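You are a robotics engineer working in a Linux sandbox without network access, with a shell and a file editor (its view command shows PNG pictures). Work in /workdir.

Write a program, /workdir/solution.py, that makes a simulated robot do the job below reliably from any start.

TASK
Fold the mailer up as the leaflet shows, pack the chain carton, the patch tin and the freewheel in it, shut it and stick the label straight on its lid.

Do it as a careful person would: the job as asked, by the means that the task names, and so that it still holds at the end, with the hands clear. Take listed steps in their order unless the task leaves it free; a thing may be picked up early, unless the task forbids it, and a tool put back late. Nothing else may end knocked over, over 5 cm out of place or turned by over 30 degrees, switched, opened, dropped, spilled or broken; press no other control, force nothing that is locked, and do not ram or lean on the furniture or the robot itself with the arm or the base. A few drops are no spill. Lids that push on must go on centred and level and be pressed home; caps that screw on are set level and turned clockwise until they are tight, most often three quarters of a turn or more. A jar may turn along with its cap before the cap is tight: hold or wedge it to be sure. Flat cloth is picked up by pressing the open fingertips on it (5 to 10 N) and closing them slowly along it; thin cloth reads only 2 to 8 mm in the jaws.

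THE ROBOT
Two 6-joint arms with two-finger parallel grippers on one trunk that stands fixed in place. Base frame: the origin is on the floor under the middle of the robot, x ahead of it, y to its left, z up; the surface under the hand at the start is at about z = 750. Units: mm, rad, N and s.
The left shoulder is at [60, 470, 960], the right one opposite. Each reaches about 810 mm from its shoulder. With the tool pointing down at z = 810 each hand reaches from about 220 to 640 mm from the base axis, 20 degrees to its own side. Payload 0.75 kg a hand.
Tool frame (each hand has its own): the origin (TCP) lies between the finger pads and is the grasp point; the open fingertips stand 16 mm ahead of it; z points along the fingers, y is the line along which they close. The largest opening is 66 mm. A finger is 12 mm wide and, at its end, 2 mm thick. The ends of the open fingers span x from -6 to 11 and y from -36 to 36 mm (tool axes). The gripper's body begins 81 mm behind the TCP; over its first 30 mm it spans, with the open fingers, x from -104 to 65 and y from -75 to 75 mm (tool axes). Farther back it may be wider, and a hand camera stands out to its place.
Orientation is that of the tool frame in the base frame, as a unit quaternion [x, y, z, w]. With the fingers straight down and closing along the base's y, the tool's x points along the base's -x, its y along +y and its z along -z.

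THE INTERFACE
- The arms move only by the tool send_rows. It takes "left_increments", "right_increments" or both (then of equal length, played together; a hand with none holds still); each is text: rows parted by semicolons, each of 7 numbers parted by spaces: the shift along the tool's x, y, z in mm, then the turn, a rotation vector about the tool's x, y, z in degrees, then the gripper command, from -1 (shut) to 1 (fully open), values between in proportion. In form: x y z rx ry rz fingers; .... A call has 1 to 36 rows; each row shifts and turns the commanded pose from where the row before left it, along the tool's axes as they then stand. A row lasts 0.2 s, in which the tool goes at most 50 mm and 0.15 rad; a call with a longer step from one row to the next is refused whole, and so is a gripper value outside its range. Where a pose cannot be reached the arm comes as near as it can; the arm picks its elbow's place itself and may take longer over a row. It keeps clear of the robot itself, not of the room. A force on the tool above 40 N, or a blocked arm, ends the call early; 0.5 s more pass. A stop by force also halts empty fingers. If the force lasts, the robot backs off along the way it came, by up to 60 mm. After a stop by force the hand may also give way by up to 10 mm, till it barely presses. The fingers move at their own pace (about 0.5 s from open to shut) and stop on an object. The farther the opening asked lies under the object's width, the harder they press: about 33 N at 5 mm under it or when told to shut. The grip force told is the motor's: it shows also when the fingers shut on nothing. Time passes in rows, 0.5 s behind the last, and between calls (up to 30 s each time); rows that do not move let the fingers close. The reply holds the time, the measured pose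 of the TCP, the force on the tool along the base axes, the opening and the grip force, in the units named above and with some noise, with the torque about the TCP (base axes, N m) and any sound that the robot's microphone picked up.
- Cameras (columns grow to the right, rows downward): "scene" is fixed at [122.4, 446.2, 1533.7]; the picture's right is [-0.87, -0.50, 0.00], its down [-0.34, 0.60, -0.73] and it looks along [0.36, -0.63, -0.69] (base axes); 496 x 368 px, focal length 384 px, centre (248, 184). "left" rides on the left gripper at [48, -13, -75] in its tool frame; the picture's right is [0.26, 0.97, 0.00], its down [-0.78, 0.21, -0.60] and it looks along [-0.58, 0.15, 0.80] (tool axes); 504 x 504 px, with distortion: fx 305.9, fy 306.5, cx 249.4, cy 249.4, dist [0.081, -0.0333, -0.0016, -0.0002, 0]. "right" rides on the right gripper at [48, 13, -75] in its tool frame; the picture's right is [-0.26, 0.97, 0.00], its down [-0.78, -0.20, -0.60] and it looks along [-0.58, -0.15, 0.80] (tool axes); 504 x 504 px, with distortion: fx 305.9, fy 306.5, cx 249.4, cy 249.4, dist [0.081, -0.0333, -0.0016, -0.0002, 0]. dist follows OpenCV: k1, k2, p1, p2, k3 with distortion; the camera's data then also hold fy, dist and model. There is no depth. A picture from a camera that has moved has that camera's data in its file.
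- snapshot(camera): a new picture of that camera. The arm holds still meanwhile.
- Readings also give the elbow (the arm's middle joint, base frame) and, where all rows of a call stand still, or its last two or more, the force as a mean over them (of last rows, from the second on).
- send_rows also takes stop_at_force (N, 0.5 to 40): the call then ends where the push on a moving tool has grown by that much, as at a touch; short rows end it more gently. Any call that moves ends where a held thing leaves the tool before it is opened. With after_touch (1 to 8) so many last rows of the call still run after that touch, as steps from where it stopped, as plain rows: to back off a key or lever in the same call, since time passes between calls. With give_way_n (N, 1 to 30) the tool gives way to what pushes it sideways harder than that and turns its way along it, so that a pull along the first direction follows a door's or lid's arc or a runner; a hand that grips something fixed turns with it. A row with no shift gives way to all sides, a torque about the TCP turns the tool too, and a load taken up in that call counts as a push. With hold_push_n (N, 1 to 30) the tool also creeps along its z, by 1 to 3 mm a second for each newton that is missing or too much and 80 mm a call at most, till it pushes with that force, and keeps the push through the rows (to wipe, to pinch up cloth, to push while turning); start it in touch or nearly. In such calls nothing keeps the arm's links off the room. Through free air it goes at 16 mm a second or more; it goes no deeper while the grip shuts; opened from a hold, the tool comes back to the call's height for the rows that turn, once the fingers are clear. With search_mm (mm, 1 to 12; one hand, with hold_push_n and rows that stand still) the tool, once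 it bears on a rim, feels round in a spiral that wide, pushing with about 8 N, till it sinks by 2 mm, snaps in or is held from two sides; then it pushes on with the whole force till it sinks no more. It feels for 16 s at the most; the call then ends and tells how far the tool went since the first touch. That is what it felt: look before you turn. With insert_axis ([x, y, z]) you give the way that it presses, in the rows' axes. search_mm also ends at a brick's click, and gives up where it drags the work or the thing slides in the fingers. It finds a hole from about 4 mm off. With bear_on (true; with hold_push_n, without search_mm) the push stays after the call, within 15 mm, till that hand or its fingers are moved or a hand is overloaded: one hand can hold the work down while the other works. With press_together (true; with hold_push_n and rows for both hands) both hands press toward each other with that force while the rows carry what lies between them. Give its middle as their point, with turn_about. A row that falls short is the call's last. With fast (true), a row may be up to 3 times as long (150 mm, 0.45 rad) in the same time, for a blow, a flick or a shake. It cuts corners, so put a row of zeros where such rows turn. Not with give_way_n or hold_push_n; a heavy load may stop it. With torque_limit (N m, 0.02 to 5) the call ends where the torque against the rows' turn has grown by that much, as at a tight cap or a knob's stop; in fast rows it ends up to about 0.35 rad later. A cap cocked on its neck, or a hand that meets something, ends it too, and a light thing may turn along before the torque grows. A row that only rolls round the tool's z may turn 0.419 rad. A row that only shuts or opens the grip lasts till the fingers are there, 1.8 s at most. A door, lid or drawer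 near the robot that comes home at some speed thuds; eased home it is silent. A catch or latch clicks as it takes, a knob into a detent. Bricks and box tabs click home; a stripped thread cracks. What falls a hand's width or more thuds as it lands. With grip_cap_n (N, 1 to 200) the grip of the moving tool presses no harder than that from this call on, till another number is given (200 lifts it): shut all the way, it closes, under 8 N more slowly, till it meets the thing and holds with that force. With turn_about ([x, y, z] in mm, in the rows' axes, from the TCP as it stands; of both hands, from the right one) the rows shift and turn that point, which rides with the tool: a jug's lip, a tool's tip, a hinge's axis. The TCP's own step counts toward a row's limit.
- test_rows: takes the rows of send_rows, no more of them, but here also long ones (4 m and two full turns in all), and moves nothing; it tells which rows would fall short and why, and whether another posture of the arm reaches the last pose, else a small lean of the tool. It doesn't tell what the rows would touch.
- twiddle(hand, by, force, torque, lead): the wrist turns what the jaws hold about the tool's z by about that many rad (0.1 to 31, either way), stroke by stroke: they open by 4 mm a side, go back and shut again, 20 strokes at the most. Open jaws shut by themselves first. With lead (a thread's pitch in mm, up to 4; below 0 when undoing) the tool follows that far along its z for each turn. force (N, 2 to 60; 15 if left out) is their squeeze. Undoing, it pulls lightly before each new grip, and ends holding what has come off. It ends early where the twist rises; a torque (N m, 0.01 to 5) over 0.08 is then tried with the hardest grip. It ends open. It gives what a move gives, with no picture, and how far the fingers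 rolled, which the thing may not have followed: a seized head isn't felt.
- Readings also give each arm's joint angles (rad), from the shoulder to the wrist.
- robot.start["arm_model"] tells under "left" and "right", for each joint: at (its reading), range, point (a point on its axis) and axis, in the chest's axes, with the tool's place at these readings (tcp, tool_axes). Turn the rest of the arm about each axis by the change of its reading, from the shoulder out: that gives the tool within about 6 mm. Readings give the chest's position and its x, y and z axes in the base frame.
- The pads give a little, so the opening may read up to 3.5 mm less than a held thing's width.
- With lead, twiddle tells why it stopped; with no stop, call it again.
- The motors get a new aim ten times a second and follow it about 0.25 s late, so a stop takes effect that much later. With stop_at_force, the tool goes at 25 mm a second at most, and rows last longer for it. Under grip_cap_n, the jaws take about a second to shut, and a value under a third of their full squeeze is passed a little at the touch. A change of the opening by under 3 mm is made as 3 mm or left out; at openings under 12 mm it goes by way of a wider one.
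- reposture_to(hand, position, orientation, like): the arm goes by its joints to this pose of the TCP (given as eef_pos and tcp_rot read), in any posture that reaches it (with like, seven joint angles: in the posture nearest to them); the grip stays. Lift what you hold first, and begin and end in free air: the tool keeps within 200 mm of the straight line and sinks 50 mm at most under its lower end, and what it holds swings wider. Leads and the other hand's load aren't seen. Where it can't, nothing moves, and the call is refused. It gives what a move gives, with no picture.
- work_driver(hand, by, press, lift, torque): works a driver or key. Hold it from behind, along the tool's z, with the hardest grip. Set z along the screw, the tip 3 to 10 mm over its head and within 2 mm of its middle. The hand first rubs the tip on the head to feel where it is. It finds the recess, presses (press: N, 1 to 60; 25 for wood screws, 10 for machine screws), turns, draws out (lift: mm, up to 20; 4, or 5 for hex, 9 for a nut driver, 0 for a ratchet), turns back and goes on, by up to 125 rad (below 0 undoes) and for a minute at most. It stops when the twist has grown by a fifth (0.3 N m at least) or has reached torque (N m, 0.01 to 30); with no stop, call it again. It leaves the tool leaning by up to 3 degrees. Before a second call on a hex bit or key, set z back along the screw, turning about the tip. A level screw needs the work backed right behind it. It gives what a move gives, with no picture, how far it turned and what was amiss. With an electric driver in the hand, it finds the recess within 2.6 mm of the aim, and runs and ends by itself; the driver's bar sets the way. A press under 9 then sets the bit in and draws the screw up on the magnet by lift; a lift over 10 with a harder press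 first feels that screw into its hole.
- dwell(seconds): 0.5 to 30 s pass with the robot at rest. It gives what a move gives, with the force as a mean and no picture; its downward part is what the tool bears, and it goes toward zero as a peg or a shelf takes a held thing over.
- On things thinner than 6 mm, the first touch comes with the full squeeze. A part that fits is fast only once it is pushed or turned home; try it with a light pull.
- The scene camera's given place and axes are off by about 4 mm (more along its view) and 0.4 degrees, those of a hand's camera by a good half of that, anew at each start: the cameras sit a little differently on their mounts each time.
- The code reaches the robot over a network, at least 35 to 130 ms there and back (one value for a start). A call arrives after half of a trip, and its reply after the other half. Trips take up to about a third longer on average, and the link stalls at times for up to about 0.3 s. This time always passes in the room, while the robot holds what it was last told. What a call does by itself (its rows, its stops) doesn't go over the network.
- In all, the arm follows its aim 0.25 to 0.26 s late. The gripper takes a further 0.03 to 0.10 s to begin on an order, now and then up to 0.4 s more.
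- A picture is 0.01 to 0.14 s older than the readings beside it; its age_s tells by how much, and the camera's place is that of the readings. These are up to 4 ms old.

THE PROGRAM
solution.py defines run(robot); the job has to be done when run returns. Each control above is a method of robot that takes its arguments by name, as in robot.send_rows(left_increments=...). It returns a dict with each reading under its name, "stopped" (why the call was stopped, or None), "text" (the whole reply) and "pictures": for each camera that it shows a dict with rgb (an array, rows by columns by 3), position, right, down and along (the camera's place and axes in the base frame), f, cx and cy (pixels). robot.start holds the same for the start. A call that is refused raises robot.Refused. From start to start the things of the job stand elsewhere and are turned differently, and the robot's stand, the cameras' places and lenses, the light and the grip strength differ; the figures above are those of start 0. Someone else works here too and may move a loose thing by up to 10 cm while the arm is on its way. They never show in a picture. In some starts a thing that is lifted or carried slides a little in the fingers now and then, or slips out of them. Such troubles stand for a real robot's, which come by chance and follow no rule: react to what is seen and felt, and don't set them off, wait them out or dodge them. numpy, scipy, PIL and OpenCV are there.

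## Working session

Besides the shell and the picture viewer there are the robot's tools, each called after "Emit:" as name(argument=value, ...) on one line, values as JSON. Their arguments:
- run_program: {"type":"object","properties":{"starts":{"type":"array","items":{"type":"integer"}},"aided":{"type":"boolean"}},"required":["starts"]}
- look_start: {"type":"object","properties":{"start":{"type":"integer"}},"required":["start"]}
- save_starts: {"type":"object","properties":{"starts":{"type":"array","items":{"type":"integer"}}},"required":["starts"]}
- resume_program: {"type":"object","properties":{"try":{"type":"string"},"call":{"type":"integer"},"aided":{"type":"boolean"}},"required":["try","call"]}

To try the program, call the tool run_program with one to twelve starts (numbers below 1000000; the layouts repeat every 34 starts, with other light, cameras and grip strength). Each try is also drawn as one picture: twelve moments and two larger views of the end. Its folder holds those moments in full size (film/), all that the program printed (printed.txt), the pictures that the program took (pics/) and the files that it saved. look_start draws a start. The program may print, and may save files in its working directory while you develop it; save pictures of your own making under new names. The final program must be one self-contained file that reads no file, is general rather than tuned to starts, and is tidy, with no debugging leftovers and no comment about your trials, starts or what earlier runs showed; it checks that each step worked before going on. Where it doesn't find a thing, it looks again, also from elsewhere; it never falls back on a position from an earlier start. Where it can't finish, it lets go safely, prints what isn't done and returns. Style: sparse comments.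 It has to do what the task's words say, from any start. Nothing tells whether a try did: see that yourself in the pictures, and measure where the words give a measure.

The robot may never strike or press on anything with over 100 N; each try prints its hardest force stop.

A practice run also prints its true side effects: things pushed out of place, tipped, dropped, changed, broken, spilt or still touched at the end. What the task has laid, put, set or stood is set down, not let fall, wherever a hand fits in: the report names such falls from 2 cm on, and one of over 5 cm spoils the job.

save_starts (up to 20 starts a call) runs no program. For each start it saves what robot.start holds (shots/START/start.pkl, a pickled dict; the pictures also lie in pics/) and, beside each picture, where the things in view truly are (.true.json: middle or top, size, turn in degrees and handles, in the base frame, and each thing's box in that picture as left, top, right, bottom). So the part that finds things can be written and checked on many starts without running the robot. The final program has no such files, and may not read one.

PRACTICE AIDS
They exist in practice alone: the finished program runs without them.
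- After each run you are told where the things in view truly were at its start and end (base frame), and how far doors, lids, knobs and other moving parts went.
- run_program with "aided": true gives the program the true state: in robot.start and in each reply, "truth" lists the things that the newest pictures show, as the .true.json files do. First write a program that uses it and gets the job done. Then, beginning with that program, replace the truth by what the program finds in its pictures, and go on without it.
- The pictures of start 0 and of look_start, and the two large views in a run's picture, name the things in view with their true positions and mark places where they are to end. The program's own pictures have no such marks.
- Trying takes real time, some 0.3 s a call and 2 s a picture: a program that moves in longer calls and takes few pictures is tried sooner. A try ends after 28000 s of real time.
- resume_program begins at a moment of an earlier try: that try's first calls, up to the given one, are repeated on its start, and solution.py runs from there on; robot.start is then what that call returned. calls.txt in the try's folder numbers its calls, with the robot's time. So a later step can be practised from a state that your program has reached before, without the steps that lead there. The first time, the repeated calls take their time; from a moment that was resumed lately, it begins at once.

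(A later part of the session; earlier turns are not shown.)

Emit:
resume_program(try="161_start180", call=22, aided=true)

```text
start 180: the program ran to its end; ended at 70 s after 7 calls; force stops 0; side effects: spares label is still touched; picture: runs/165_start180/film.png
truly, at the start (base frame, mm): mailer middle [394.0, -172.0, 751.0], turned -108.0 degrees; chain carton middle [502.0, 275.0, 759.0], turned 35.0 degrees; mailer inside top [398.0, -173.0, 753.0], turned -108.0 degrees; patch tin middle [572.0, 73.0, 758.0], turned -176.0 degrees; freewheel middle [360.0, 173.0, 758.0], turned -152.0 degrees; label middle [541.0, -463.0, 825.0], turned -59.0 degrees; mailer left front ear middle [347.0, -36.0, 751.0], turned to -0.0 degrees (shut 90.0, open 0.0); mailer left inner wall middle [453.0, 13.0, 751.0], turned to 0.0 degrees (shut 90.0, open 0.0); mailer left wall top middle [443.0, -20.0, 751.0], turned to 0.0 degrees (shut 90.0, open 0.0); mailer left outer wall middle [432.0, -53.0, 751.0], turned to -0.0 degrees (shut 90.0, open 0.0); mailer right outer wall middle [356.0, -291.0, 751.0], turned to -0.0 degrees (shut 90.0, open 0.0); mailer right wall top middle [345.0, -324.0, 751.0], turned to 0.0 degrees (shut 90.0, open 0.0); mailer right back ear middle [441.0, -308.0, 751.0], turned to 0.0 degrees (shut 90.0, open 0.0); mailer right inner wall middle [334.0, -357.0, 751.0], turned to 0.0 degrees (shut 90.0, open 0.0); mailer right front ear middle [276.0, -255.0, 751.0], turned to -0.0 degrees (shut 90.0, open 0.0); mailer back wall middle [478.0, -199.0, 751.0], turned to -0.0 degrees (shut 90.0, open 0.0)
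truly, at the end (base frame, mm): mailer middle [394.0, -172.0, 751.0], turned -108.0 degrees; chain carton middle [502.0, 275.0, 759.0], turned 35.0 degrees; mailer inside top [398.0, -173.0, 753.0], turned -108.0 degrees; patch tin middle [572.0, 73.0, 758.0], turned -176.0 degrees; freewheel middle [360.0, 173.0, 758.0], turned -152.0 degrees; label middle [547.0, -460.0, 879.0], turned -60.0 degrees; label feeder middle [576.0, -442.0, 787.0], turned -59.0 degrees; mailer right inner wall middle [334.0, -357.0, 751.0], turned to 0.0 degrees (shut 90.0, open 0.0); mailer back wall middle [478.0, -199.0, 751.0], turned to -0.0 degrees (shut 90.0, open 0.0); mailer front wall middle [310.0, -145.0, 751.0], turned to 0.0 degrees (shut 90.0, open 0.0); mailer left inner wall middle [453.0, 13.0, 751.0], turned to 0.0 degrees (shut 90.0, open 0.0)
truly, parts that move: mailer left front ear turns from 90 (shut) to 0 (open) degrees: -0 at the start, -0 to -0 on the way, -0 at the end; mailer left inner wall turns from 90 (shut) to 0 (open) degrees: 0 at the start, 0 to 0 on the way, 0 at the end; mailer left wall top turns from 90 (shut) to 0 (open) degrees: 0 at the start, 0 to 0 on the way, 0 at the end; mailer left outer wall turns from 90 (shut) to 0 (open) degrees: -0 at the start, -0 to -0 on the way, -0 at the end; mailer right outer wall turns from 90 (shut) to 0 (open) degrees: -0 at the start, -0 to -0 on the way, -0 at the end; mailer right wall top turns from 90 (shut) to 0 (open) degrees: 0 at the start, 0 to 0 on the way, 0 at the end; mailer right back ear turns from 90 (shut) to 0 (open) degrees: 0 at the start, 0 to 0 on the way, 0 at the end; mailer right inner wall turns from 90 (shut) to 0 (open) degrees: 0 at the start, 0 to 0 on the way, 0 at the end
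!! in [0. 0. 0.] 0 True 44.0 [-29.   1.  67.]
!! pinch [-28.  -4.  25.] 104 True 0.5 [-32.  -2.  84.]
!! up [ 7. -1. 54.] 64 True 0.5 [ -6.   2. 154.]
END 29 70.1 [394 -172 751 y-108 t0]
```

```bash
cd /workdir && python dev/final.py && python dev/unused.py; awk 'length>120' solution.py; wc solution.py; cat dev/final.py
```

```text
2178 lines
clash set() dups ['__init__'] ['Failed', 'Arm', 'Place', 'View', 'Bot', 'Edges', 'Folder', 'Closer', 'Packer', 'Labeller', 'Job']
global dups []
  2178  13545 103635 solution.py
import glob,re,py_compile
s=''.join(open(f).read() for f in sorted(glob.glob('/workdir/src/*.py')))
s=s.replace('''

    def note(self, tag):
        pass
''','\n')
s=re.sub(r'(?m)^ *self\.note\(.*\)\n','',s)
s=s.replace("        self.score, self.views = score, len(views)\n","")
assert 'note' not in s
open('/workdir/solution.py','w').write(s); py_compile.compile('/workdir/solution.py',doraise=True); print(s.count('\n'),'lines')
```

Emit:
run_program(starts=[341,342,343,344,345,346,347,348,349,350,351,352])

```text
start 341: the program ran to its end; ended at 1434 s after 524 calls; force stops 0; side effects: none; picture: runs/166_start341/film.png
truly, at the start (base frame, mm): mailer middle [314.0, -102.0, 751.0], turned -92.0 degrees; chain carton middle [556.0, 174.0, 759.0], turned 26.0 degrees; mailer inside top [318.0, -102.0, 753.0], turned -92.0 degrees; patch tin middle [273.0, 184.0, 758.0], turned 103.0 degrees; freewheel middle [395.0, 204.0, 758.0], turned 118.0 degrees; label middle [508.0, -374.0, 825.0], turned -80.0 degrees; mailer right back ear middle [397.0, -220.0, 751.0], turned to 0.0 degrees (shut 90.0, open 0.0); mailer right lid wing middle [486.0, -212.0, 751.0], turned to 0.0 degrees (shut 90.0, open 0.0); label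 feeder middle [548.0, -367.0, 787.0], turned -80.0 degrees; mailer right outer wall middle [310.0, -227.0, 751.0], turned to -0.0 degrees (shut 90.0, open 0.0); mailer right wall top middle [309.0, -262.0, 751.0], turned to 0.0 degrees (shut 90.0, open 0.0); mailer right inner wall middle [308.0, -296.0, 751.0], turned to 0.0 degrees (shut 90.0, open 0.0); mailer back wall middle [402.0, -105.0, 751.0], turned to -0.0 degrees (shut 90.0, open 0.0); mailer lid middle [488.0, -107.0, 751.0], turned to -0.0 degrees (shut 90.0, open 0.0); mailer tuck flap middle [571.0, -110.0, 751.0], turned to -0.0 degrees (shut 90.0, open 0.0); mailer left inner wall middle [320.0, 92.0, 751.0], turned to 0.0 degrees (shut 90.0, open 0.0)
truly, at the end (base frame, mm): label middle [383.0, -46.0, 814.0], turned -90.0 degrees; mailer right wall top middle [385.0, -119.0, 815.0], turned to 85.0 degrees (shut 90.0, open 0.0); mailer right outer wall middle [385.0, -122.0, 783.0], turned to 89.6 degrees (shut 90.0, open 0.0); mailer right lid wing middle [386.0, -111.0, 789.0], turned to 89.0 degrees (shut 90.0, open 0.0); mailer right inner wall middle [385.0, -115.0, 784.0], turned to 94.3 degrees (shut 90.0, open 0.0); mailer left wall top middle [382.0, 62.0, 815.0], turned to 81.3 degrees (shut 90.0, open 0.0); mailer left outer wall middle [382.0, 65.0, 783.0], turned to 89.6 degrees (shut 90.0, open 0.0); mailer left inner wall middle [382.0, 58.0, 785.0], turned to 98.0 degrees (shut 90.0, open 0.0); mailer lid middle [384.0, -28.0, 812.0], turned to 91.5 degrees (shut 90.0, open 0.0); label feeder middle [548.0, -367.0, 787.0], turned -80.0 degrees; mailer front wall middle [326.0, -29.0, 783.0], turned to 89.4 degrees (shut 90.0, open 0.0); mailer tuck flap middle [329.0, -29.0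, 782.0], turned to 88.1 degrees (shut 90.0, open 0.0); mailer back wall middle [439.0, -27.0, 783.0], turned to 90.9 degrees (shut 90.0, open 0.0); mailer leaflet middle [771.0, -91.0, 883.0], turned -87.0 degrees
truly, parts that move: mailer right back ear turns from 90 (shut) to 0 (open) degrees: 0 at the start, -0.1 to 172 on the way, 89.5 at the end; mailer right lid wing turns from 90 (shut) to 0 (open) degrees: 0 at the start, -5.4 to 103.7 on the way, 89 at the end; mailer right outer wall turns from 90 (shut) to 0 (open) degrees: -0 at the start, -0.1 to 91.1 on the way, 89.6 at the end; mailer right wall top turns from 90 (shut) to 0 (open) degrees: 0 at the start, -0.7 to 98.9 on the way, 85 at the end; mailer right inner wall turns from 90 (shut) to 0 (open) degrees: 0 at the start, 0 to 110.2 on the way, 94.3 at the end; mailer back wall turns from 90 (shut) to 0 (open) degrees: -0 at the start, -0.1 to 91.5 on the way, 90.9 at the end; mailer lid turns from 90 (shut) to 0 (open) degrees: -0 at the start, -30.4 to 91.5 on the way, 91.5 at the end; mailer tuck flap turns from 90 (shut) to 0 (open) degrees: -0 at the start, -1.3 to 126 on the way, 88.1 at the end
Trying again: the left outer has sprung back.
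The mailer is folded, packed, shut and labelled.

start 342: the program ran to its end; ended at 1029 s after 324 calls; force stops 0; side effects: none; picture: runs/166_start342/film.png
truly, at the start (base frame, mm): mailer middle [324.0, -147.0, 751.0], turned -121.0 degrees; chain carton middle [341.0, 189.0, 759.0], turned 117.0 degrees; mailer inside top [328.0, -149.0, 753.0], turned -121.0 degrees; patch tin middle [461.0, 279.0, 758.0], turned 153.0 degrees; freewheel middle [591.0, 78.0, 758.0], turned -110.0 degrees; label middle [531.0, -399.0, 825.0], turned -118.0 degrees; mailer left front ear middle [308.0, -3.0, 751.0], turned to -0.0 degrees (shut 90.0, open 0.0); mailer left inner wall middle [423.0, 20.0, 751.0], turned to 0.0 degrees (shut 90.0, open 0.0); mailer left wall top middle [406.0, -9.0, 751.0], turned to 0.0 degrees (shut 90.0, open 0.0); mailer left outer wall middle [388.0, -39.0, 751.0], turned to -0.0 degrees (shut 90.0, open 0.0); mailer back wall middle [400.0, -192.0, 751.0], turned to -0.0 degrees (shut 90.0, open 0.0); mailer right back ear middle [340.0, -290.0, 751.0], turned to 0.0 degrees (shut 90.0, open 0.0); mailer right outer wall middle [260.0, -254.0, 751.0], turned to -0.0 degrees (shut 90.0, open 0.0); mailer lid middle [474.0, -236.0, 751.0], turned to -0.0 degrees (shut 90.0, open 0.0); mailer right lid wing middle [421.0, -326.0, 751.0], turned to 0.0 degrees (shut 90.0, open 0.0); mailer right wall top middle [242.0, -284.0, 751.0], turned to 0.0 degrees (shut 90.0, open 0.0)
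truly, at the end (base frame, mm): mailer middle [325.0, -35.0, 776.0], turned -88.0 degrees; chain carton middle [592.0, 298.0, 759.0], turned 1.0 degrees; mailer inside top [329.0, -35.0, 776.0], turned -88.0 degrees; patch tin middle [461.0, 279.0, 758.0], turned 153.0 degrees; freewheel middle [557.0, 164.0, 758.0], turned -106.0 degrees; label middle [531.0, -399.0, 825.0], turned -118.0 degrees; mailer right inner wall middle [362.0, -197.0, 840.0], turned to 8.6 degrees (shut 90.0, open 0.0); mailer right wall top middle [349.0, -178.0, 815.0], turned to 5.8 degrees (shut 90.0, open 0.0); mailer right front ear middle [309.0, -132.0, 822.0], turned to 75.7 degrees (shut 90.0, open 0.0); mailer right outer wall middle [338.0, -152.0, 794.0], turned to 40.9 degrees (shut 90.0, open 0.0); mailer left inner wall middle [317.0, 159.0, 777.0], turned to 0.0 degrees (shut 90.0, open 0.0); mailer left wall top middle [319.0, 125.0, 776.0], turned to 0.8 degrees (shut 90.0, open 0.0); mailer right back ear middle [409.0, -117.0, 776.0], turned to 101.4 degrees (shut 90.0, open 0.0); mailer left outer wall middle [320.0, 90.0, 776.0], turned to -0.0 degrees (shut 90.0, open 0.0); mailer left front ear middle [303.0, 54.0, 822.0], turned to 89.8 degrees (shut 90.0, open 0.0); mailer left back ear middle [402.0, 61.0, 777.0], turned to 83.0 degrees (shut 90.0, open 0.0)
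truly, parts that move: mailer left front ear turns from 90 (shut) to 0 (open) degrees: -0 at the start, -52.8 to 152 on the way, 89.8 at the end; mailer left inner wall turns from 90 (shut) to 0 (open) degrees: 0 at the start, -0.1 to 0.1 on the way, 0 at the end; mailer left wall top turns from 90 (shut) to 0 (open) degrees: 0 at the start, -0.1 to 0.8 on the way, 0.8 at the end; mailer left outer wall turns from 90 (shut) to 0 (open) degrees: -0 at the start, -0.1 to 0.5 on the way, -0 at the end; mailer back wall turns from 90 (shut) to 0 (open) degrees: -0 at the start, -0.1 to 26.5 on the way, 25.9 at the end; mailer right back ear turns from 90 (shut) to 0 (open) degrees: 0 at the start, -0.1 to 172 on the way, 101.4 at the end; mailer right outer wall turns from 90 (shut) to 0 (open) degrees: -0 at the start, -0 to 90.9 on the way, 40.9 at the end; mailer lid turns from 90 (shut) to 0 (open) degrees: -0 at the start, -0.7 to 0.1 on the way, -0.6 at the end
Trying again: the left hand cannot reach [443.  52. 793.].
Trying again: the mailer is not to be seen.
Trying again: the mailer is not to be seen.
Stopped, as the mailer is not to be seen. Not done: the mailer is not folded, not packed, not shut, not labelled.

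start 343: the program ran to its end; ended at 1315 s after 483 calls; force stops 0; side effects: none; picture: runs/166_start343/film.png
truly, at the start (base frame, mm): mailer middle [313.0, -152.0, 751.0], turned -100.0 degrees; chain carton middle [395.0, 330.0, 759.0], turned 9.0 degrees; mailer inside top [317.0, -153.0, 753.0], turned -100.0 degrees; patch tin middle [409.0, 183.0, 758.0], turned 2.0 degrees; freewheel middle [481.0, 107.0, 758.0], turned -78.0 degrees; label middle [481.0, -437.0, 825.0], turned -127.0 degrees; mailer back wall middle [400.0, -168.0, 751.0], turned to -0.0 degrees (shut 90.0, open 0.0); mailer right back ear middle [378.0, -281.0, 751.0], turned to 0.0 degrees (shut 90.0, open 0.0); mailer lid middle [485.0, -184.0, 751.0], turned to -0.0 degrees (shut 90.0, open 0.0); mailer right outer wall middle [291.0, -275.0, 751.0], turned to -0.0 degrees (shut 90.0, open 0.0); mailer left back ear middle [419.0, -55.0, 751.0], turned to 0.0 degrees (shut 90.0, open 0.0); mailer right lid wing middle [466.0, -287.0, 751.0], turned to 0.0 degrees (shut 90.0, open 0.0); mailer front wall middle [227.0, -136.0, 751.0], turned to 0.0 degrees (shut 90.0, open 0.0); mailer left outer wall middle [336.0, -29.0, 751.0], turned to -0.0 degrees (shut 90.0, open 0.0); mailer left inner wall middle [348.0, 39.0, 751.0], turned to 0.0 degrees (shut 90.0, open 0.0); mailer right wall top middle [284.0, -309.0, 751.0], turned to 0.0 degrees (shut 90.0, open 0.0)
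truly, at the end (base frame, mm): mailer middle [379.0, -34.0, 751.0], turned -89.0 degrees; label middle [381.0, -54.0, 814.0], turned -89.0 degrees; mailer right wall top middle [380.0, -125.0, 815.0], turned to 83.0 degrees (shut 90.0, open 0.0); mailer right outer wall middle [380.0, -128.0, 783.0], turned to 89.6 degrees (shut 90.0, open 0.0); mailer right lid wing middle [381.0, -117.0, 789.0], turned to 89.0 degrees (shut 90.0, open 0.0); mailer right inner wall middle [380.0, -121.0, 784.0], turned to 96.3 degrees (shut 90.0, open 0.0); mailer left wall top middle [377.0, 56.0, 815.0], turned to 81.2 degrees (shut 90.0, open 0.0); mailer left outer wall middle [377.0, 59.0, 783.0], turned to 89.6 degrees (shut 90.0, open 0.0); mailer left inner wall middle [377.0, 52.0, 785.0], turned to 98.1 degrees (shut 90.0, open 0.0); mailer lid middle [379.0, -34.0, 812.0], turned to 91.5 degrees (shut 90.0, open 0.0); mailer front wall middle [322.0, -35.0, 783.0], turned to 89.4 degrees (shut 90.0, open 0.0); mailer tuck flap middle [325.0, -35.0, 782.0], turned to 88.1 degrees (shut 90.0, open 0.0); mailer back wall middle [435.0, -33.0, 783.0], turned to 90.9 degrees (shut 90.0, open 0.0); label feeder middle [514.0, -462.0, 787.0], turned -127.0 degrees
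truly, parts that move: mailer back wall turns from 90 (shut) to 0 (open) degrees: -0 at the start, -0.1 to 91.2 on the way, 90.9 at the end; mailer right back ear turns from 90 (shut) to 0 (open) degrees: 0 at the start, -0.1 to 172 on the way, 89.5 at the end; mailer lid turns from 90 (shut) to 0 (open) degrees: -0 at the start, -31 to 91.5 on the way, 91.5 at the end; mailer right outer wall turns from 90 (shut) to 0 (open) degrees: -0 at the start, -0 to 91 on the way, 89.6 at the end; mailer left back ear turns from 90 (shut) to 0 (open) degrees: 0 at the start, 0 to 172 on the way, 89.5 at the end; mailer right lid wing turns from 90 (shut) to 0 (open) degrees: 0 at the start, -4.7 to 101.4 on the way, 89 at the end; mailer front wall turns from 90 (shut) to 0 (open) degrees: 0 at the start, 0 to 155.9 on the way, 89.4 at the end; mailer left outer wall turns from 90 (shut) to 0 (open) degrees: -0 at the start, -0 to 90.4 on the way, 89.6 at the end
The mailer is folded, packed, shut and labelled.

start 344: the program ran to its end; ended at 1428 s after 512 calls; force stops 0; side effects: none; picture: runs/166_start344/film.png
truly, at the start (base frame, mm): mailer middle [312.0, -130.0, 751.0], turned -68.0 degrees; chain carton middle [549.0, 129.0, 759.0], turned -4.0 degrees; mailer inside top [316.0, -129.0, 753.0], turned -68.0 degrees; patch tin middle [452.0, 244.0, 758.0], turned -100.0 degrees; freewheel middle [339.0, 257.0, 758.0], turned 132.0 degrees; label middle [544.0, -439.0, 825.0], turned -117.0 degrees; mailer back wall middle [394.0, -98.0, 751.0], turned to -0.0 degrees (shut 90.0, open 0.0); mailer front wall middle [231.0, -162.0, 751.0], turned to 0.0 degrees (shut 90.0, open 0.0); mailer right outer wall middle [358.0, -246.0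, 751.0], turned to -0.0 degrees (shut 90.0, open 0.0); mailer right back ear middle [435.0, -205.0, 751.0], turned to 0.0 degrees (shut 90.0, open 0.0); mailer left outer wall middle [266.0, -14.0, 751.0], turned to -0.0 degrees (shut 90.0, open 0.0); mailer right front ear middle [274.0, -269.0, 751.0], turned to -0.0 degrees (shut 90.0, open 0.0); mailer right wall top middle [371.0, -279.0, 751.0], turned to 0.0 degrees (shut 90.0, open 0.0); mailer left back ear middle [350.0, 9.0, 751.0], turned to 0.0 degrees (shut 90.0, open 0.0); mailer left front ear middle [189.0, -55.0, 751.0], turned to -0.0 degrees (shut 90.0, open 0.0); mailer lid middle [474.0, -66.0, 751.0], turned to -0.0 degrees (shut 90.0, open 0.0)
truly, at the end (base frame, mm): mailer middle [383.0, -29.0, 751.0], turned -90.0 degrees; label middle [386.0, -52.0, 814.0], turned -90.0 degrees; mailer right wall top middle [382.0, -119.0, 815.0], turned to 88.4 degrees (shut 90.0, open 0.0); mailer right outer wall middle [382.0, -122.0, 783.0], turned to 89.6 degrees (shut 90.0, open 0.0); mailer right lid wing middle [384.0, -111.0, 789.0], turned to 89.0 degrees (shut 90.0, open 0.0); mailer right inner wall middle [382.0, -115.0, 784.0], turned to 91.0 degrees (shut 90.0, open 0.0); mailer left wall top middle [383.0, 62.0, 815.0], turned to 86.1 degrees (shut 90.0, open 0.0); mailer left outer wall middle [383.0, 65.0, 783.0], turned to 89.6 degrees (shut 90.0, open 0.0); mailer left inner wall middle [383.0, 58.0, 784.0], turned to 93.2 degrees (shut 90.0, open 0.0); mailer left lid wing middle [384.0, 51.0, 789.0], turned to 95.8 degrees (shut 90.0, open 0.0); mailer lid middle [383.0, -29.0, 812.0], turned to 91.5 degrees (shut 90.0, open 0.0); mailer front wall middle [326.0, -28.0, 783.0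], turned to 89.4 degrees (shut 90.0, open 0.0); mailer tuck flap middle [329.0, -28.0, 782.0], turned to 88.1 degrees (shut 90.0, open 0.0); mailer back wall middle [439.0, -29.0, 783.0], turned to 90.9 degrees (shut 90.0, open 0.0); label feeder middle [580.0, -457.0, 787.0], turned -117.0 degrees; mailer leaflet middle [770.0, -126.0, 883.0], turned -90.0 degrees
truly, parts that move: mailer back wall turns from 90 (shut) to 0 (open) degrees: -0 at the start, -0.1 to 91.2 on the way, 90.9 at the end; mailer front wall turns from 90 (shut) to 0 (open) degrees: 0 at the start, 0 to 153.4 on the way, 89.4 at the end; mailer right outer wall turns from 90 (shut) to 0 (open) degrees: -0 at the start, -0 to 91 on the way, 89.6 at the end; mailer right back ear turns from 90 (shut) to 0 (open) degrees: 0 at the start, -0.1 to 172 on the way, 89.5 at the end; mailer left outer wall turns from 90 (shut) to 0 (open) degrees: -0 at the start, -0 to 90.4 on the way, 89.6 at the end; mailer right front ear turns from 90 (shut) to 0 (open) degrees: -0 at the start, -53.4 to 153.2 on the way, 89.5 at the end; mailer right wall top turns from 90 (shut) to 0 (open) degrees: 0 at the start, -0.8 to 98.8 on the way, 88.4 at the end; mailer left back ear turns from 90 (shut) to 0 (open) degrees: 0 at the start, -0.1 to 172 on the way, 89.5 at the end
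The mailer is folded, packed, shut and labelled.

start 345: the program ran to its end; ended at 1389 s after 493 calls; force stops 0; side effects: none; picture: runs/166_start345/film.png
truly, at the start (base frame, mm): mailer middle [263.0, -184.0, 751.0], turned -101.0 degrees; chain carton middle [583.0, 156.0, 759.0], turned -55.0 degrees; mailer inside top [267.0, -185.0, 753.0], turned -101.0 degrees; patch tin middle [458.0, 130.0, 758.0], turned -125.0 degrees; freewheel middle [241.0, 92.0, 758.0], turned 60.0 degrees; label middle [386.0, -462.0, 825.0], turned -100.0 degrees; mailer right lid wing middle [414.0, -321.0, 751.0], turned to 0.0 degrees (shut 90.0, open 0.0); mailer left inner wall middle [300.0, 6.0, 751.0], turned to 0.0 degrees (shut 90.0, open 0.0); mailer right back ear middle [326.0, -314.0, 751.0], turned to 0.0 degrees (shut 90.0, open 0.0); label feeder middle [426.0, -469.0, 787.0], turned -100.0 degrees; mailer left wall top middle [293.0, -27.0, 751.0], turned to 0.0 degrees (shut 90.0, open 0.0); mailer lid middle [434.0, -218.0, 751.0], turned to -0.0 degrees (shut 90.0, open 0.0); mailer back wall middle [349.0, -201.0, 751.0], turned to -0.0 degrees (shut 90.0, open 0.0); mailer left outer wall middle [286.0, -62.0, 751.0], turned to -0.0 degrees (shut 90.0, open 0.0); mailer tuck flap middle [515.0, -233.0, 751.0], turned to -0.0 degrees (shut 90.0, open 0.0); mailer left back ear middle [370.0, -88.0, 751.0], turned to 0.0 degrees (shut 90.0, open 0.0)
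truly, at the end (base frame, mm): mailer middle [380.0, -20.0, 751.0], turned -90.0 degrees; label middle [382.0, -37.0, 814.0], turned -89.0 degrees; mailer right wall top middle [380.0, -110.0, 815.0], turned to 84.4 degrees (shut 90.0, open 0.0); mailer right outer wall middle [380.0, -114.0, 783.0], turned to 89.6 degrees (shut 90.0, open 0.0); mailer right lid wing middle [381.0, -103.0, 789.0], turned to 89.0 degrees (shut 90.0, open 0.0); mailer right inner wall middle [380.0, -107.0, 784.0], turned to 94.9 degrees (shut 90.0, open 0.0); mailer left wall top middle [380.0, 70.0, 815.0], turned to 86.4 degrees (shut 90.0, open 0.0); mailer left outer wall middle [380.0, 73.0, 783.0], turned to 89.6 degrees (shut 90.0, open 0.0); mailer left inner wall middle [380.0, 66.0, 784.0], turned to 92.9 degrees (shut 90.0, open 0.0); mailer left lid wing middle [381.0, 59.0, 789.0], turned to 98.1 degrees (shut 90.0, open 0.0); label feeder middle [426.0, -469.0, 787.0], turned -100.0 degrees; mailer lid middle [380.0, -20.0, 812.0], turned to 91.5 degrees (shut 90.0, open 0.0); mailer front wall middle [323.0, -20.0, 783.0], turned to 89.4 degrees (shut 90.0, open 0.0); mailer tuck flap middle [326.0, -20.0, 782.0], turned to 88.1 degrees (shut 90.0, open 0.0); mailer back wall middle [436.0, -20.0, 783.0], turned to 90.9 degrees (shut 90.0, open 0.0); mailer leaflet middle [721.0, -198.0, 883.0], turned -98.0 degrees
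truly, parts that move: mailer right lid wing turns from 90 (shut) to 0 (open) degrees: 0 at the start, -5.3 to 102.4 on the way, 89 at the end; mailer left inner wall turns from 90 (shut) to 0 (open) degrees: 0 at the start, 0 to 110.3 on the way, 92.9 at the end; mailer right back ear turns from 90 (shut) to 0 (open) degrees: 0 at the start, -0.1 to 172 on the way, 89.5 at the end; mailer left wall top turns from 90 (shut) to 0 (open) degrees: 0 at the start, -0.1 to 99.1 on the way, 86.4 at the end; mailer lid turns from 90 (shut) to 0 (open) degrees: -0 at the start, -30.5 to 91.5 on the way, 91.5 at the end; mailer back wall turns from 90 (shut) to 0 (open) degrees: -0 at the start, -0.1 to 91.2 on the way, 90.9 at the end; mailer left outer wall turns from 90 (shut) to 0 (open) degrees: -0 at the start, -0 to 90.5 on the way, 89.6 at the end; mailer tuck flap turns from 90 (shut) to 0 (open) degrees: -0 at the start, -0.5 to 115.6 on the way, 88.1 at the end
Trying again: the card is not between the fingers.
The mailer is folded, packed, shut and labelled.

start 346: the program ran to its end; ended at 1385 s after 508 calls; force stops 0; side effects: none; picture: runs/166_start346/film.png
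truly, at the start (base frame, mm): mailer middle [386.0, -155.0, 751.0], turned -93.0 degrees; chain carton middle [546.0, 124.0, 759.0], turned -148.0 degrees; mailer inside top [390.0, -155.0, 753.0], turned -93.0 degrees; patch tin middle [636.0, 250.0, 758.0], turned 63.0 degrees; freewheel middle [388.0, 163.0, 758.0], turned -174.0 degrees; label middle [401.0, -515.0, 825.0], turned -99.0 degrees; mailer left inner wall middle [396.0, 39.0, 751.0], turned to 0.0 degrees (shut 90.0, open 0.0); mailer left wall top middle [394.0, 5.0, 751.0], turned to 0.0 degrees (shut 90.0, open 0.0); mailer left front ear middle [305.0, -36.0, 751.0], turned to -0.0 degrees (shut 90.0, open 0.0); mailer left outer wall middle [392.0, -30.0, 751.0], turned to -0.0 degrees (shut 90.0, open 0.0); mailer right outer wall middle [379.0, -280.0, 751.0], turned to -0.0 degrees (shut 90.0, open 0.0); mailer front wall middle [298.0, -150.0, 751.0], turned to 0.0 degrees (shut 90.0, open 0.0); mailer right front ear middle [293.0, -265.0, 751.0], turned to -0.0 degrees (shut 90.0, open 0.0); mailer right wall top middle [377.0, -315.0, 751.0], turned to 0.0 degrees (shut 90.0, open 0.0); mailer back wall middle [474.0, -159.0, 751.0], turned to -0.0 degrees (shut 90.0, open 0.0); mailer right back ear middle [466.0, -274.0, 751.0], turned to 0.0 degrees (shut 90.0, open 0.0)
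truly, at the end (base frame, mm): label middle [387.0, -44.0, 814.0], turned -89.0 degrees; mailer right wall top middle [383.0, -116.0, 815.0], turned to 88.4 degrees (shut 90.0, open 0.0); mailer right outer wall middle [383.0, -119.0, 783.0], turned to 89.6 degrees (shut 90.0, open 0.0); mailer right lid wing middle [384.0, -108.0, 789.0], turned to 89.0 degrees (shut 90.0, open 0.0); mailer right inner wall middle [383.0, -112.0, 784.0], turned to 91.0 degrees (shut 90.0, open 0.0); mailer left wall top middle [379.0, 64.0, 815.0], turned to 87.5 degrees (shut 90.0, open 0.0); mailer left outer wall middle [379.0, 68.0, 783.0], turned to 89.6 degrees (shut 90.0, open 0.0); mailer left inner wall middle [379.0, 61.0, 784.0], turned to 91.9 degrees (shut 90.0, open 0.0); mailer left lid wing middle [380.0, 54.0, 789.0], turned to 95.2 degrees (shut 90.0, open 0.0); mailer lid middle [382.0, -26.0, 812.0], turned to 91.5 degrees (shut 90.0, open 0.0); mailer front wall middle [324.0, -27.0, 783.0], turned to 89.4 degrees (shut 90.0, open 0.0); mailer tuck flap middle [327.0, -27.0, 782.0], turned to 88.1 degrees (shut 90.0, open 0.0); mailer back wall middle [437.0, -24.0, 783.0], turned to 90.9 degrees (shut 90.0, open 0.0); label feeder middle [441.0, -521.0, 787.0], turned -99.0 degrees
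truly, parts that move: mailer left inner wall turns from 90 (shut) to 0 (open) degrees: 0 at the start, 0 to 106.1 on the way, 91.9 at the end; mailer left wall top turns from 90 (shut) to 0 (open) degrees: 0 at the start, -0.1 to 99.7 on the way, 87.5 at the end; mailer left front ear turns from 90 (shut) to 0 (open) degrees: -0 at the start, -55.9 to 151.1 on the way, 89.5 at the end; mailer left outer wall turns from 90 (shut) to 0 (open) degrees: -0 at the start, -0.2 to 90.4 on the way, 89.6 at the end; mailer right outer wall turns from 90 (shut) to 0 (open) degrees: -0 at the start, -0 to 91 on the way, 89.6 at the end; mailer front wall turns from 90 (shut) to 0 (open) degrees: 0 at the start, -0.1 to 153.8 on the way, 89.4 at the end; mailer right front ear turns from 90 (shut) to 0 (open) degrees: -0 at the start, -54.8 to 152.2 on the way, 89.5 at the end; mailer right wall top turns from 90 (shut) to 0 (open) degrees: 0 at the start, -0.9 to 98.7 on the way, 88.4 at the end
The mailer is folded, packed, shut and labelled.

start 347: the program ran to its end; ended at 1366 s after 495 calls; force stops 0; side effects: none; picture: runs/166_start347/film.png
truly, at the start (base frame, mm): mailer middle [320.0, -212.0, 751.0], turned -122.0 degrees; chain carton middle [524.0, 204.0, 759.0], turned 116.0 degrees; mailer inside top [323.0, -214.0, 753.0], turned -122.0 degrees; patch tin middle [577.0, -25.0, 758.0], turned -35.0 degrees; freewheel middle [402.0, 127.0, 758.0], turned 2.0 degrees; label middle [458.0, -502.0, 825.0], turned -123.0 degrees; mailer left inner wall middle [424.0, -48.0, 751.0], turned to 0.0 degrees (shut 90.0, open 0.0); mailer left front ear middle [308.0, -69.0, 751.0], turned to -0.0 degrees (shut 90.0, open 0.0);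 mailer left wall top middle [405.0, -77.0, 751.0], turned to 0.0 degrees (shut 90.0, open 0.0); mailer left outer wall middle [387.0, -106.0, 751.0], turned to -0.0 degrees (shut 90.0, open 0.0); mailer right back ear middle [332.0, -355.0, 751.0], turned to 0.0 degrees (shut 90.0, open 0.0); mailer right lid wing middle [412.0, -394.0, 751.0], turned to 0.0 degrees (shut 90.0, open 0.0); mailer back wall middle [395.0, -259.0, 751.0], turned to -0.0 degrees (shut 90.0, open 0.0); mailer lid middle [468.0, -305.0, 751.0], turned to -0.0 degrees (shut 90.0, open 0.0); mailer right outer wall middle [253.0, -318.0, 751.0], turned to -0.0 degrees (shut 90.0, open 0.0); mailer right wall top middle [235.0, -347.0, 751.0], turned to 0.0 degrees (shut 90.0, open 0.0)
truly, at the end (base frame, mm): label middle [379.0, -51.0, 814.0], turned -91.0 degrees; mailer right wall top middle [375.0, -119.0, 815.0], turned to 84.5 degrees (shut 90.0, open 0.0); mailer right outer wall middle [375.0, -123.0, 783.0], turned to 89.6 degrees (shut 90.0, open 0.0); mailer right inner wall middle [375.0, -116.0, 784.0], turned to 94.8 degrees (shut 90.0, open 0.0); mailer right lid wing middle [377.0, -112.0, 789.0], turned to 89.0 degrees (shut 90.0, open 0.0); mailer left wall top middle [377.0, 61.0, 815.0], turned to 85.7 degrees (shut 90.0, open 0.0); mailer left outer wall middle [377.0, 64.0, 783.0], turned to 89.6 degrees (shut 90.0, open 0.0); mailer left inner wall middle [377.0, 57.0, 784.0], turned to 93.6 degrees (shut 90.0, open 0.0); mailer left lid wing middle [378.0, 50.0, 789.0], turned to 97.6 degrees (shut 90.0, open 0.0); mailer lid middle [377.0, -29.0, 812.0], turned to 91.5 degrees (shut 90.0, open 0.0); mailer front wall middle [320.0, -29.0, 783.0], turned to 89.4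 degrees (shut 90.0, open 0.0); mailer tuck flap middle [323.0, -29.0, 782.0], turned to 88.1 degrees (shut 90.0, open 0.0); mailer back wall middle [432.0, -30.0, 783.0], turned to 90.9 degrees (shut 90.0, open 0.0); label feeder middle [493.0, -524.0, 787.0], turned -123.0 degrees; mailer leaflet middle [760.0, -268.0, 883.0], turned -98.0 degrees
truly, parts that move: mailer left inner wall turns from 90 (shut) to 0 (open) degrees: 0 at the start, 0 to 108.8 on the way, 93.6 at the end; mailer left front ear turns from 90 (shut) to 0 (open) degrees: -0 at the start, -52.9 to 151.2 on the way, 89.5 at the end; mailer left wall top turns from 90 (shut) to 0 (open) degrees: 0 at the start, -0.1 to 99.6 on the way, 85.7 at the end; mailer left outer wall turns from 90 (shut) to 0 (open) degrees: -0 at the start, -0 to 90.4 on the way, 89.6 at the end; mailer right back ear turns from 90 (shut) to 0 (open) degrees: 0 at the start, -0.1 to 172 on the way, 89.5 at the end; mailer right lid wing turns from 90 (shut) to 0 (open) degrees: 0 at the start, -4.7 to 103.3 on the way, 89 at the end; mailer back wall turns from 90 (shut) to 0 (open) degrees: -0 at the start, -0.1 to 91.2 on the way, 90.9 at the end; mailer lid turns from 90 (shut) to 0 (open) degrees: -0 at the start, -29.6 to 91.5 on the way, 91.5 at the end
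The mailer is folded, packed, shut and labelled.

start 348: the program ran to its end; ended at 1330 s after 476 calls; force stops 0; side effects: none; picture: runs/166_start348/film.png
truly, at the start (base frame, mm): mailer middle [315.0, -92.0, 751.0], turned -117.0 degrees; chain carton middle [488.0, 200.0, 759.0], turned 58.0 degrees; mailer inside top [318.0, -94.0, 753.0], turned -117.0 degrees; patch tin middle [517.0, 66.0, 758.0], turned -30.0 degrees; freewheel middle [320.0, 163.0, 758.0], turned -63.0 degrees; label middle [340.0, -441.0, 825.0], turned -107.0 degrees; mailer left inner wall middle [402.0, 81.0, 751.0], turned to 0.0 degrees (shut 90.0, open 0.0); mailer left front ear middle [289.0, 49.0, 751.0], turned to -0.0 degrees (shut 90.0, open 0.0); mailer left wall top middle [386.0, 51.0, 751.0], turned to 0.0 degrees (shut 90.0, open 0.0); mailer left outer wall middle [371.0, 20.0, 751.0], turned to -0.0 degrees (shut 90.0, open 0.0); mailer left back ear middle [444.0, -28.0, 751.0], turned to 0.0 degrees (shut 90.0, open 0.0); mailer front wall middle [236.0, -53.0, 751.0], turned to 0.0 degrees (shut 90.0, open 0.0); mailer right outer wall middle [259.0, -204.0, 751.0], turned to -0.0 degrees (shut 90.0, open 0.0); mailer back wall middle [393.0, -132.0, 751.0], turned to -0.0 degrees (shut 90.0, open 0.0); mailer right back ear middle [341.0, -234.0, 751.0], turned to 0.0 degrees (shut 90.0, open 0.0); mailer right wall top middle [243.0, -235.0, 751.0], turned to 0.0 degrees (shut 90.0, open 0.0)
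truly, at the end (base frame, mm): label middle [386.0, -45.0, 814.0], turned -89.0 degrees; mailer right wall top middle [384.0, -115.0, 815.0], turned to 83.0 degrees (shut 90.0, open 0.0); mailer right outer wall middle [385.0, -119.0, 783.0], turned to 89.6 degrees (shut 90.0, open 0.0); mailer right lid wing middle [386.0, -108.0, 789.0], turned to 89.0 degrees (shut 90.0, open 0.0); mailer right inner wall middle [384.0, -112.0, 784.0], turned to 96.3 degrees (shut 90.0, open 0.0); mailer left wall top middle [382.0, 65.0, 815.0], turned to 86.2 degrees (shut 90.0, open 0.0); mailer left outer wall middle [382.0, 68.0, 783.0], turned to 89.6 degrees (shut 90.0, open 0.0); label feeder middle [379.0, -453.0, 787.0], turned -107.0 degrees; mailer left inner wall middle [382.0, 61.0, 784.0], turned to 93.1 degrees (shut 90.0, open 0.0); mailer left lid wing middle [384.0, 54.0, 789.0], turned to 97.2 degrees (shut 90.0, open 0.0); mailer lid middle [384.0, -25.0, 812.0], turned to 91.5 degrees (shut 90.0, open 0.0); mailer front wall middle [327.0, -26.0, 783.0], turned to 89.4 degrees (shut 90.0, open 0.0); mailer back wall middle [439.0, -25.0, 783.0], turned to 90.9 degrees (shut 90.0, open 0.0); mailer leaflet middle [752.0, -259.0, 883.0], turned -103.0 degrees
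truly, parts that move: mailer left inner wall turns from 90 (shut) to 0 (open) degrees: 0 at the start, 0 to 106.9 on the way, 93.1 at the end; mailer left front ear turns from 90 (shut) to 0 (open) degrees: -0 at the start, -47.5 to 152.3 on the way, 89.5 at the end; mailer left wall top turns from 90 (shut) to 0 (open) degrees: 0 at the start, -0.1 to 99.5 on the way, 86.2 at the end; mailer left outer wall turns from 90 (shut) to 0 (open) degrees: -0 at the start, -0 to 90.4 on the way, 89.6 at the end; mailer left back ear turns from 90 (shut) to 0 (open) degrees: 0 at the start, 0 to 172 on the way, 89.5 at the end; mailer front wall turns from 90 (shut) to 0 (open) degrees: 0 at the start, 0 to 151.4 on the way, 89.4 at the end; mailer right outer wall turns from 90 (shut) to 0 (open) degrees: -0 at the start, -0.1 to 91 on the way, 89.6 at the end; mailer back wall turns from 90 (shut) to 0 (open) degrees: -0 at the start, -0 to 91.2 on the way, 90.9 at the end
The mailer is folded, packed, shut and labelled.

start 349: the program ran to its end; ended at 1365 s after 491 calls; force stops 0; side effects: none; picture: runs/166_start349/film.png
truly, at the start (base frame, mm): mailer middle [317.0, -195.0, 751.0], turned -67.0 degrees; chain carton middle [437.0, 179.0, 759.0], turned 87.0 degrees; mailer inside top [320.0, -193.0, 753.0], turned -67.0 degrees; patch tin middle [600.0, 212.0, 758.0], turned 48.0 degrees; freewheel middle [271.0, 243.0, 758.0], turned 180.0 degrees; label middle [492.0, -417.0, 825.0], turned -124.0 degrees; mailer back wall middle [398.0, -160.0, 751.0], turned to -0.0 degrees (shut 90.0, open 0.0); mailer left outer wall middle [268.0, -79.0, 751.0], turned to -0.0 degrees (shut 90.0, open 0.0); mailer left back ear middle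 [352.0, -55.0, 751.0], turned to 0.0 degrees (shut 90.0, open 0.0); mailer front wall middle [236.0, -229.0, 751.0], turned to 0.0 degrees (shut 90.0, open 0.0); mailer left inner wall middle [242.0, -16.0, 751.0], turned to 0.0 degrees (shut 90.0, open 0.0); mailer left wall top middle [255.0, -47.0, 751.0], turned to 0.0 degrees (shut 90.0, open 0.0); mailer left front ear middle [192.0, -122.0, 751.0], turned to -0.0 degrees (shut 90.0, open 0.0); mailer right outer wall middle [365.0, -310.0, 751.0], turned to -0.0 degrees (shut 90.0, open 0.0); mailer lid middle [478.0, -127.0, 751.0], turned to -0.0 degrees (shut 90.0, open 0.0); mailer right back ear middle [441.0, -267.0, 751.0], turned to 0.0 degrees (shut 90.0, open 0.0)
truly, at the end (base frame, mm): mailer middle [381.0, -26.0, 751.0], turned -90.0 degrees; label middle [385.0, -45.0, 814.0], turned -89.0 degrees; mailer right wall top middle [380.0, -117.0, 815.0], turned to 83.8 degrees (shut 90.0, open 0.0); mailer right outer wall middle [380.0, -120.0, 783.0], turned to 89.6 degrees (shut 90.0, open 0.0); mailer right inner wall middle [380.0, -113.0, 784.0], turned to 95.5 degrees (shut 90.0, open 0.0); mailer right lid wing middle [381.0, -109.0, 789.0], turned to 89.0 degrees (shut 90.0, open 0.0); mailer left wall top middle [381.0, 64.0, 815.0], turned to 85.4 degrees (shut 90.0, open 0.0); mailer left outer wall middle [381.0, 67.0, 783.0], turned to 89.6 degrees (shut 90.0, open 0.0); mailer left inner wall middle [381.0, 60.0, 784.0], turned to 94.0 degrees (shut 90.0, open 0.0); mailer left lid wing middle [382.0, 53.0, 789.0], turned to 95.7 degrees (shut 90.0, open 0.0); mailer lid middle [381.0, -26.0, 812.0], turned to 91.5 degrees (shut 90.0, open 0.0); mailer front wall middle [324.0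, -26.0, 783.0], turned to 89.4 degrees (shut 90.0, open 0.0); mailer tuck flap middle [327.0, -26.0, 782.0], turned to 88.1 degrees (shut 90.0, open 0.0); mailer back wall middle [437.0, -27.0, 783.0], turned to 90.9 degrees (shut 90.0, open 0.0); label feeder middle [525.0, -440.0, 787.0], turned -124.0 degrees
truly, parts that move: mailer back wall turns from 90 (shut) to 0 (open) degrees: -0 at the start, -0.1 to 91.2 on the way, 90.9 at the end; mailer left outer wall turns from 90 (shut) to 0 (open) degrees: -0 at the start, -0 to 90.5 on the way, 89.6 at the end; mailer left back ear turns from 90 (shut) to 0 (open) degrees: 0 at the start, -0.1 to 172 on the way, 89.5 at the end; mailer front wall turns from 90 (shut) to 0 (open) degrees: 0 at the start, 0 to 150.1 on the way, 89.4 at the end; mailer left inner wall turns from 90 (shut) to 0 (open) degrees: 0 at the start, 0 to 110.2 on the way, 94 at the end; mailer left wall top turns from 90 (shut) to 0 (open) degrees: 0 at the start, -0.1 to 98.2 on the way, 85.4 at the end; mailer left front ear turns from 90 (shut) to 0 (open) degrees: -0 at the start, -45 to 153.2 on the way, 89.5 at the end; mailer right outer wall turns from 90 (shut) to 0 (open) degrees: -0 at the start, -0.1 to 91 on the way, 89.6 at the end
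The mailer is folded, packed, shut and labelled.

start 350: the program ran to its end; ended at 1364 s after 501 calls; force stops 0; side effects: none; picture: runs/166_start350/film.png
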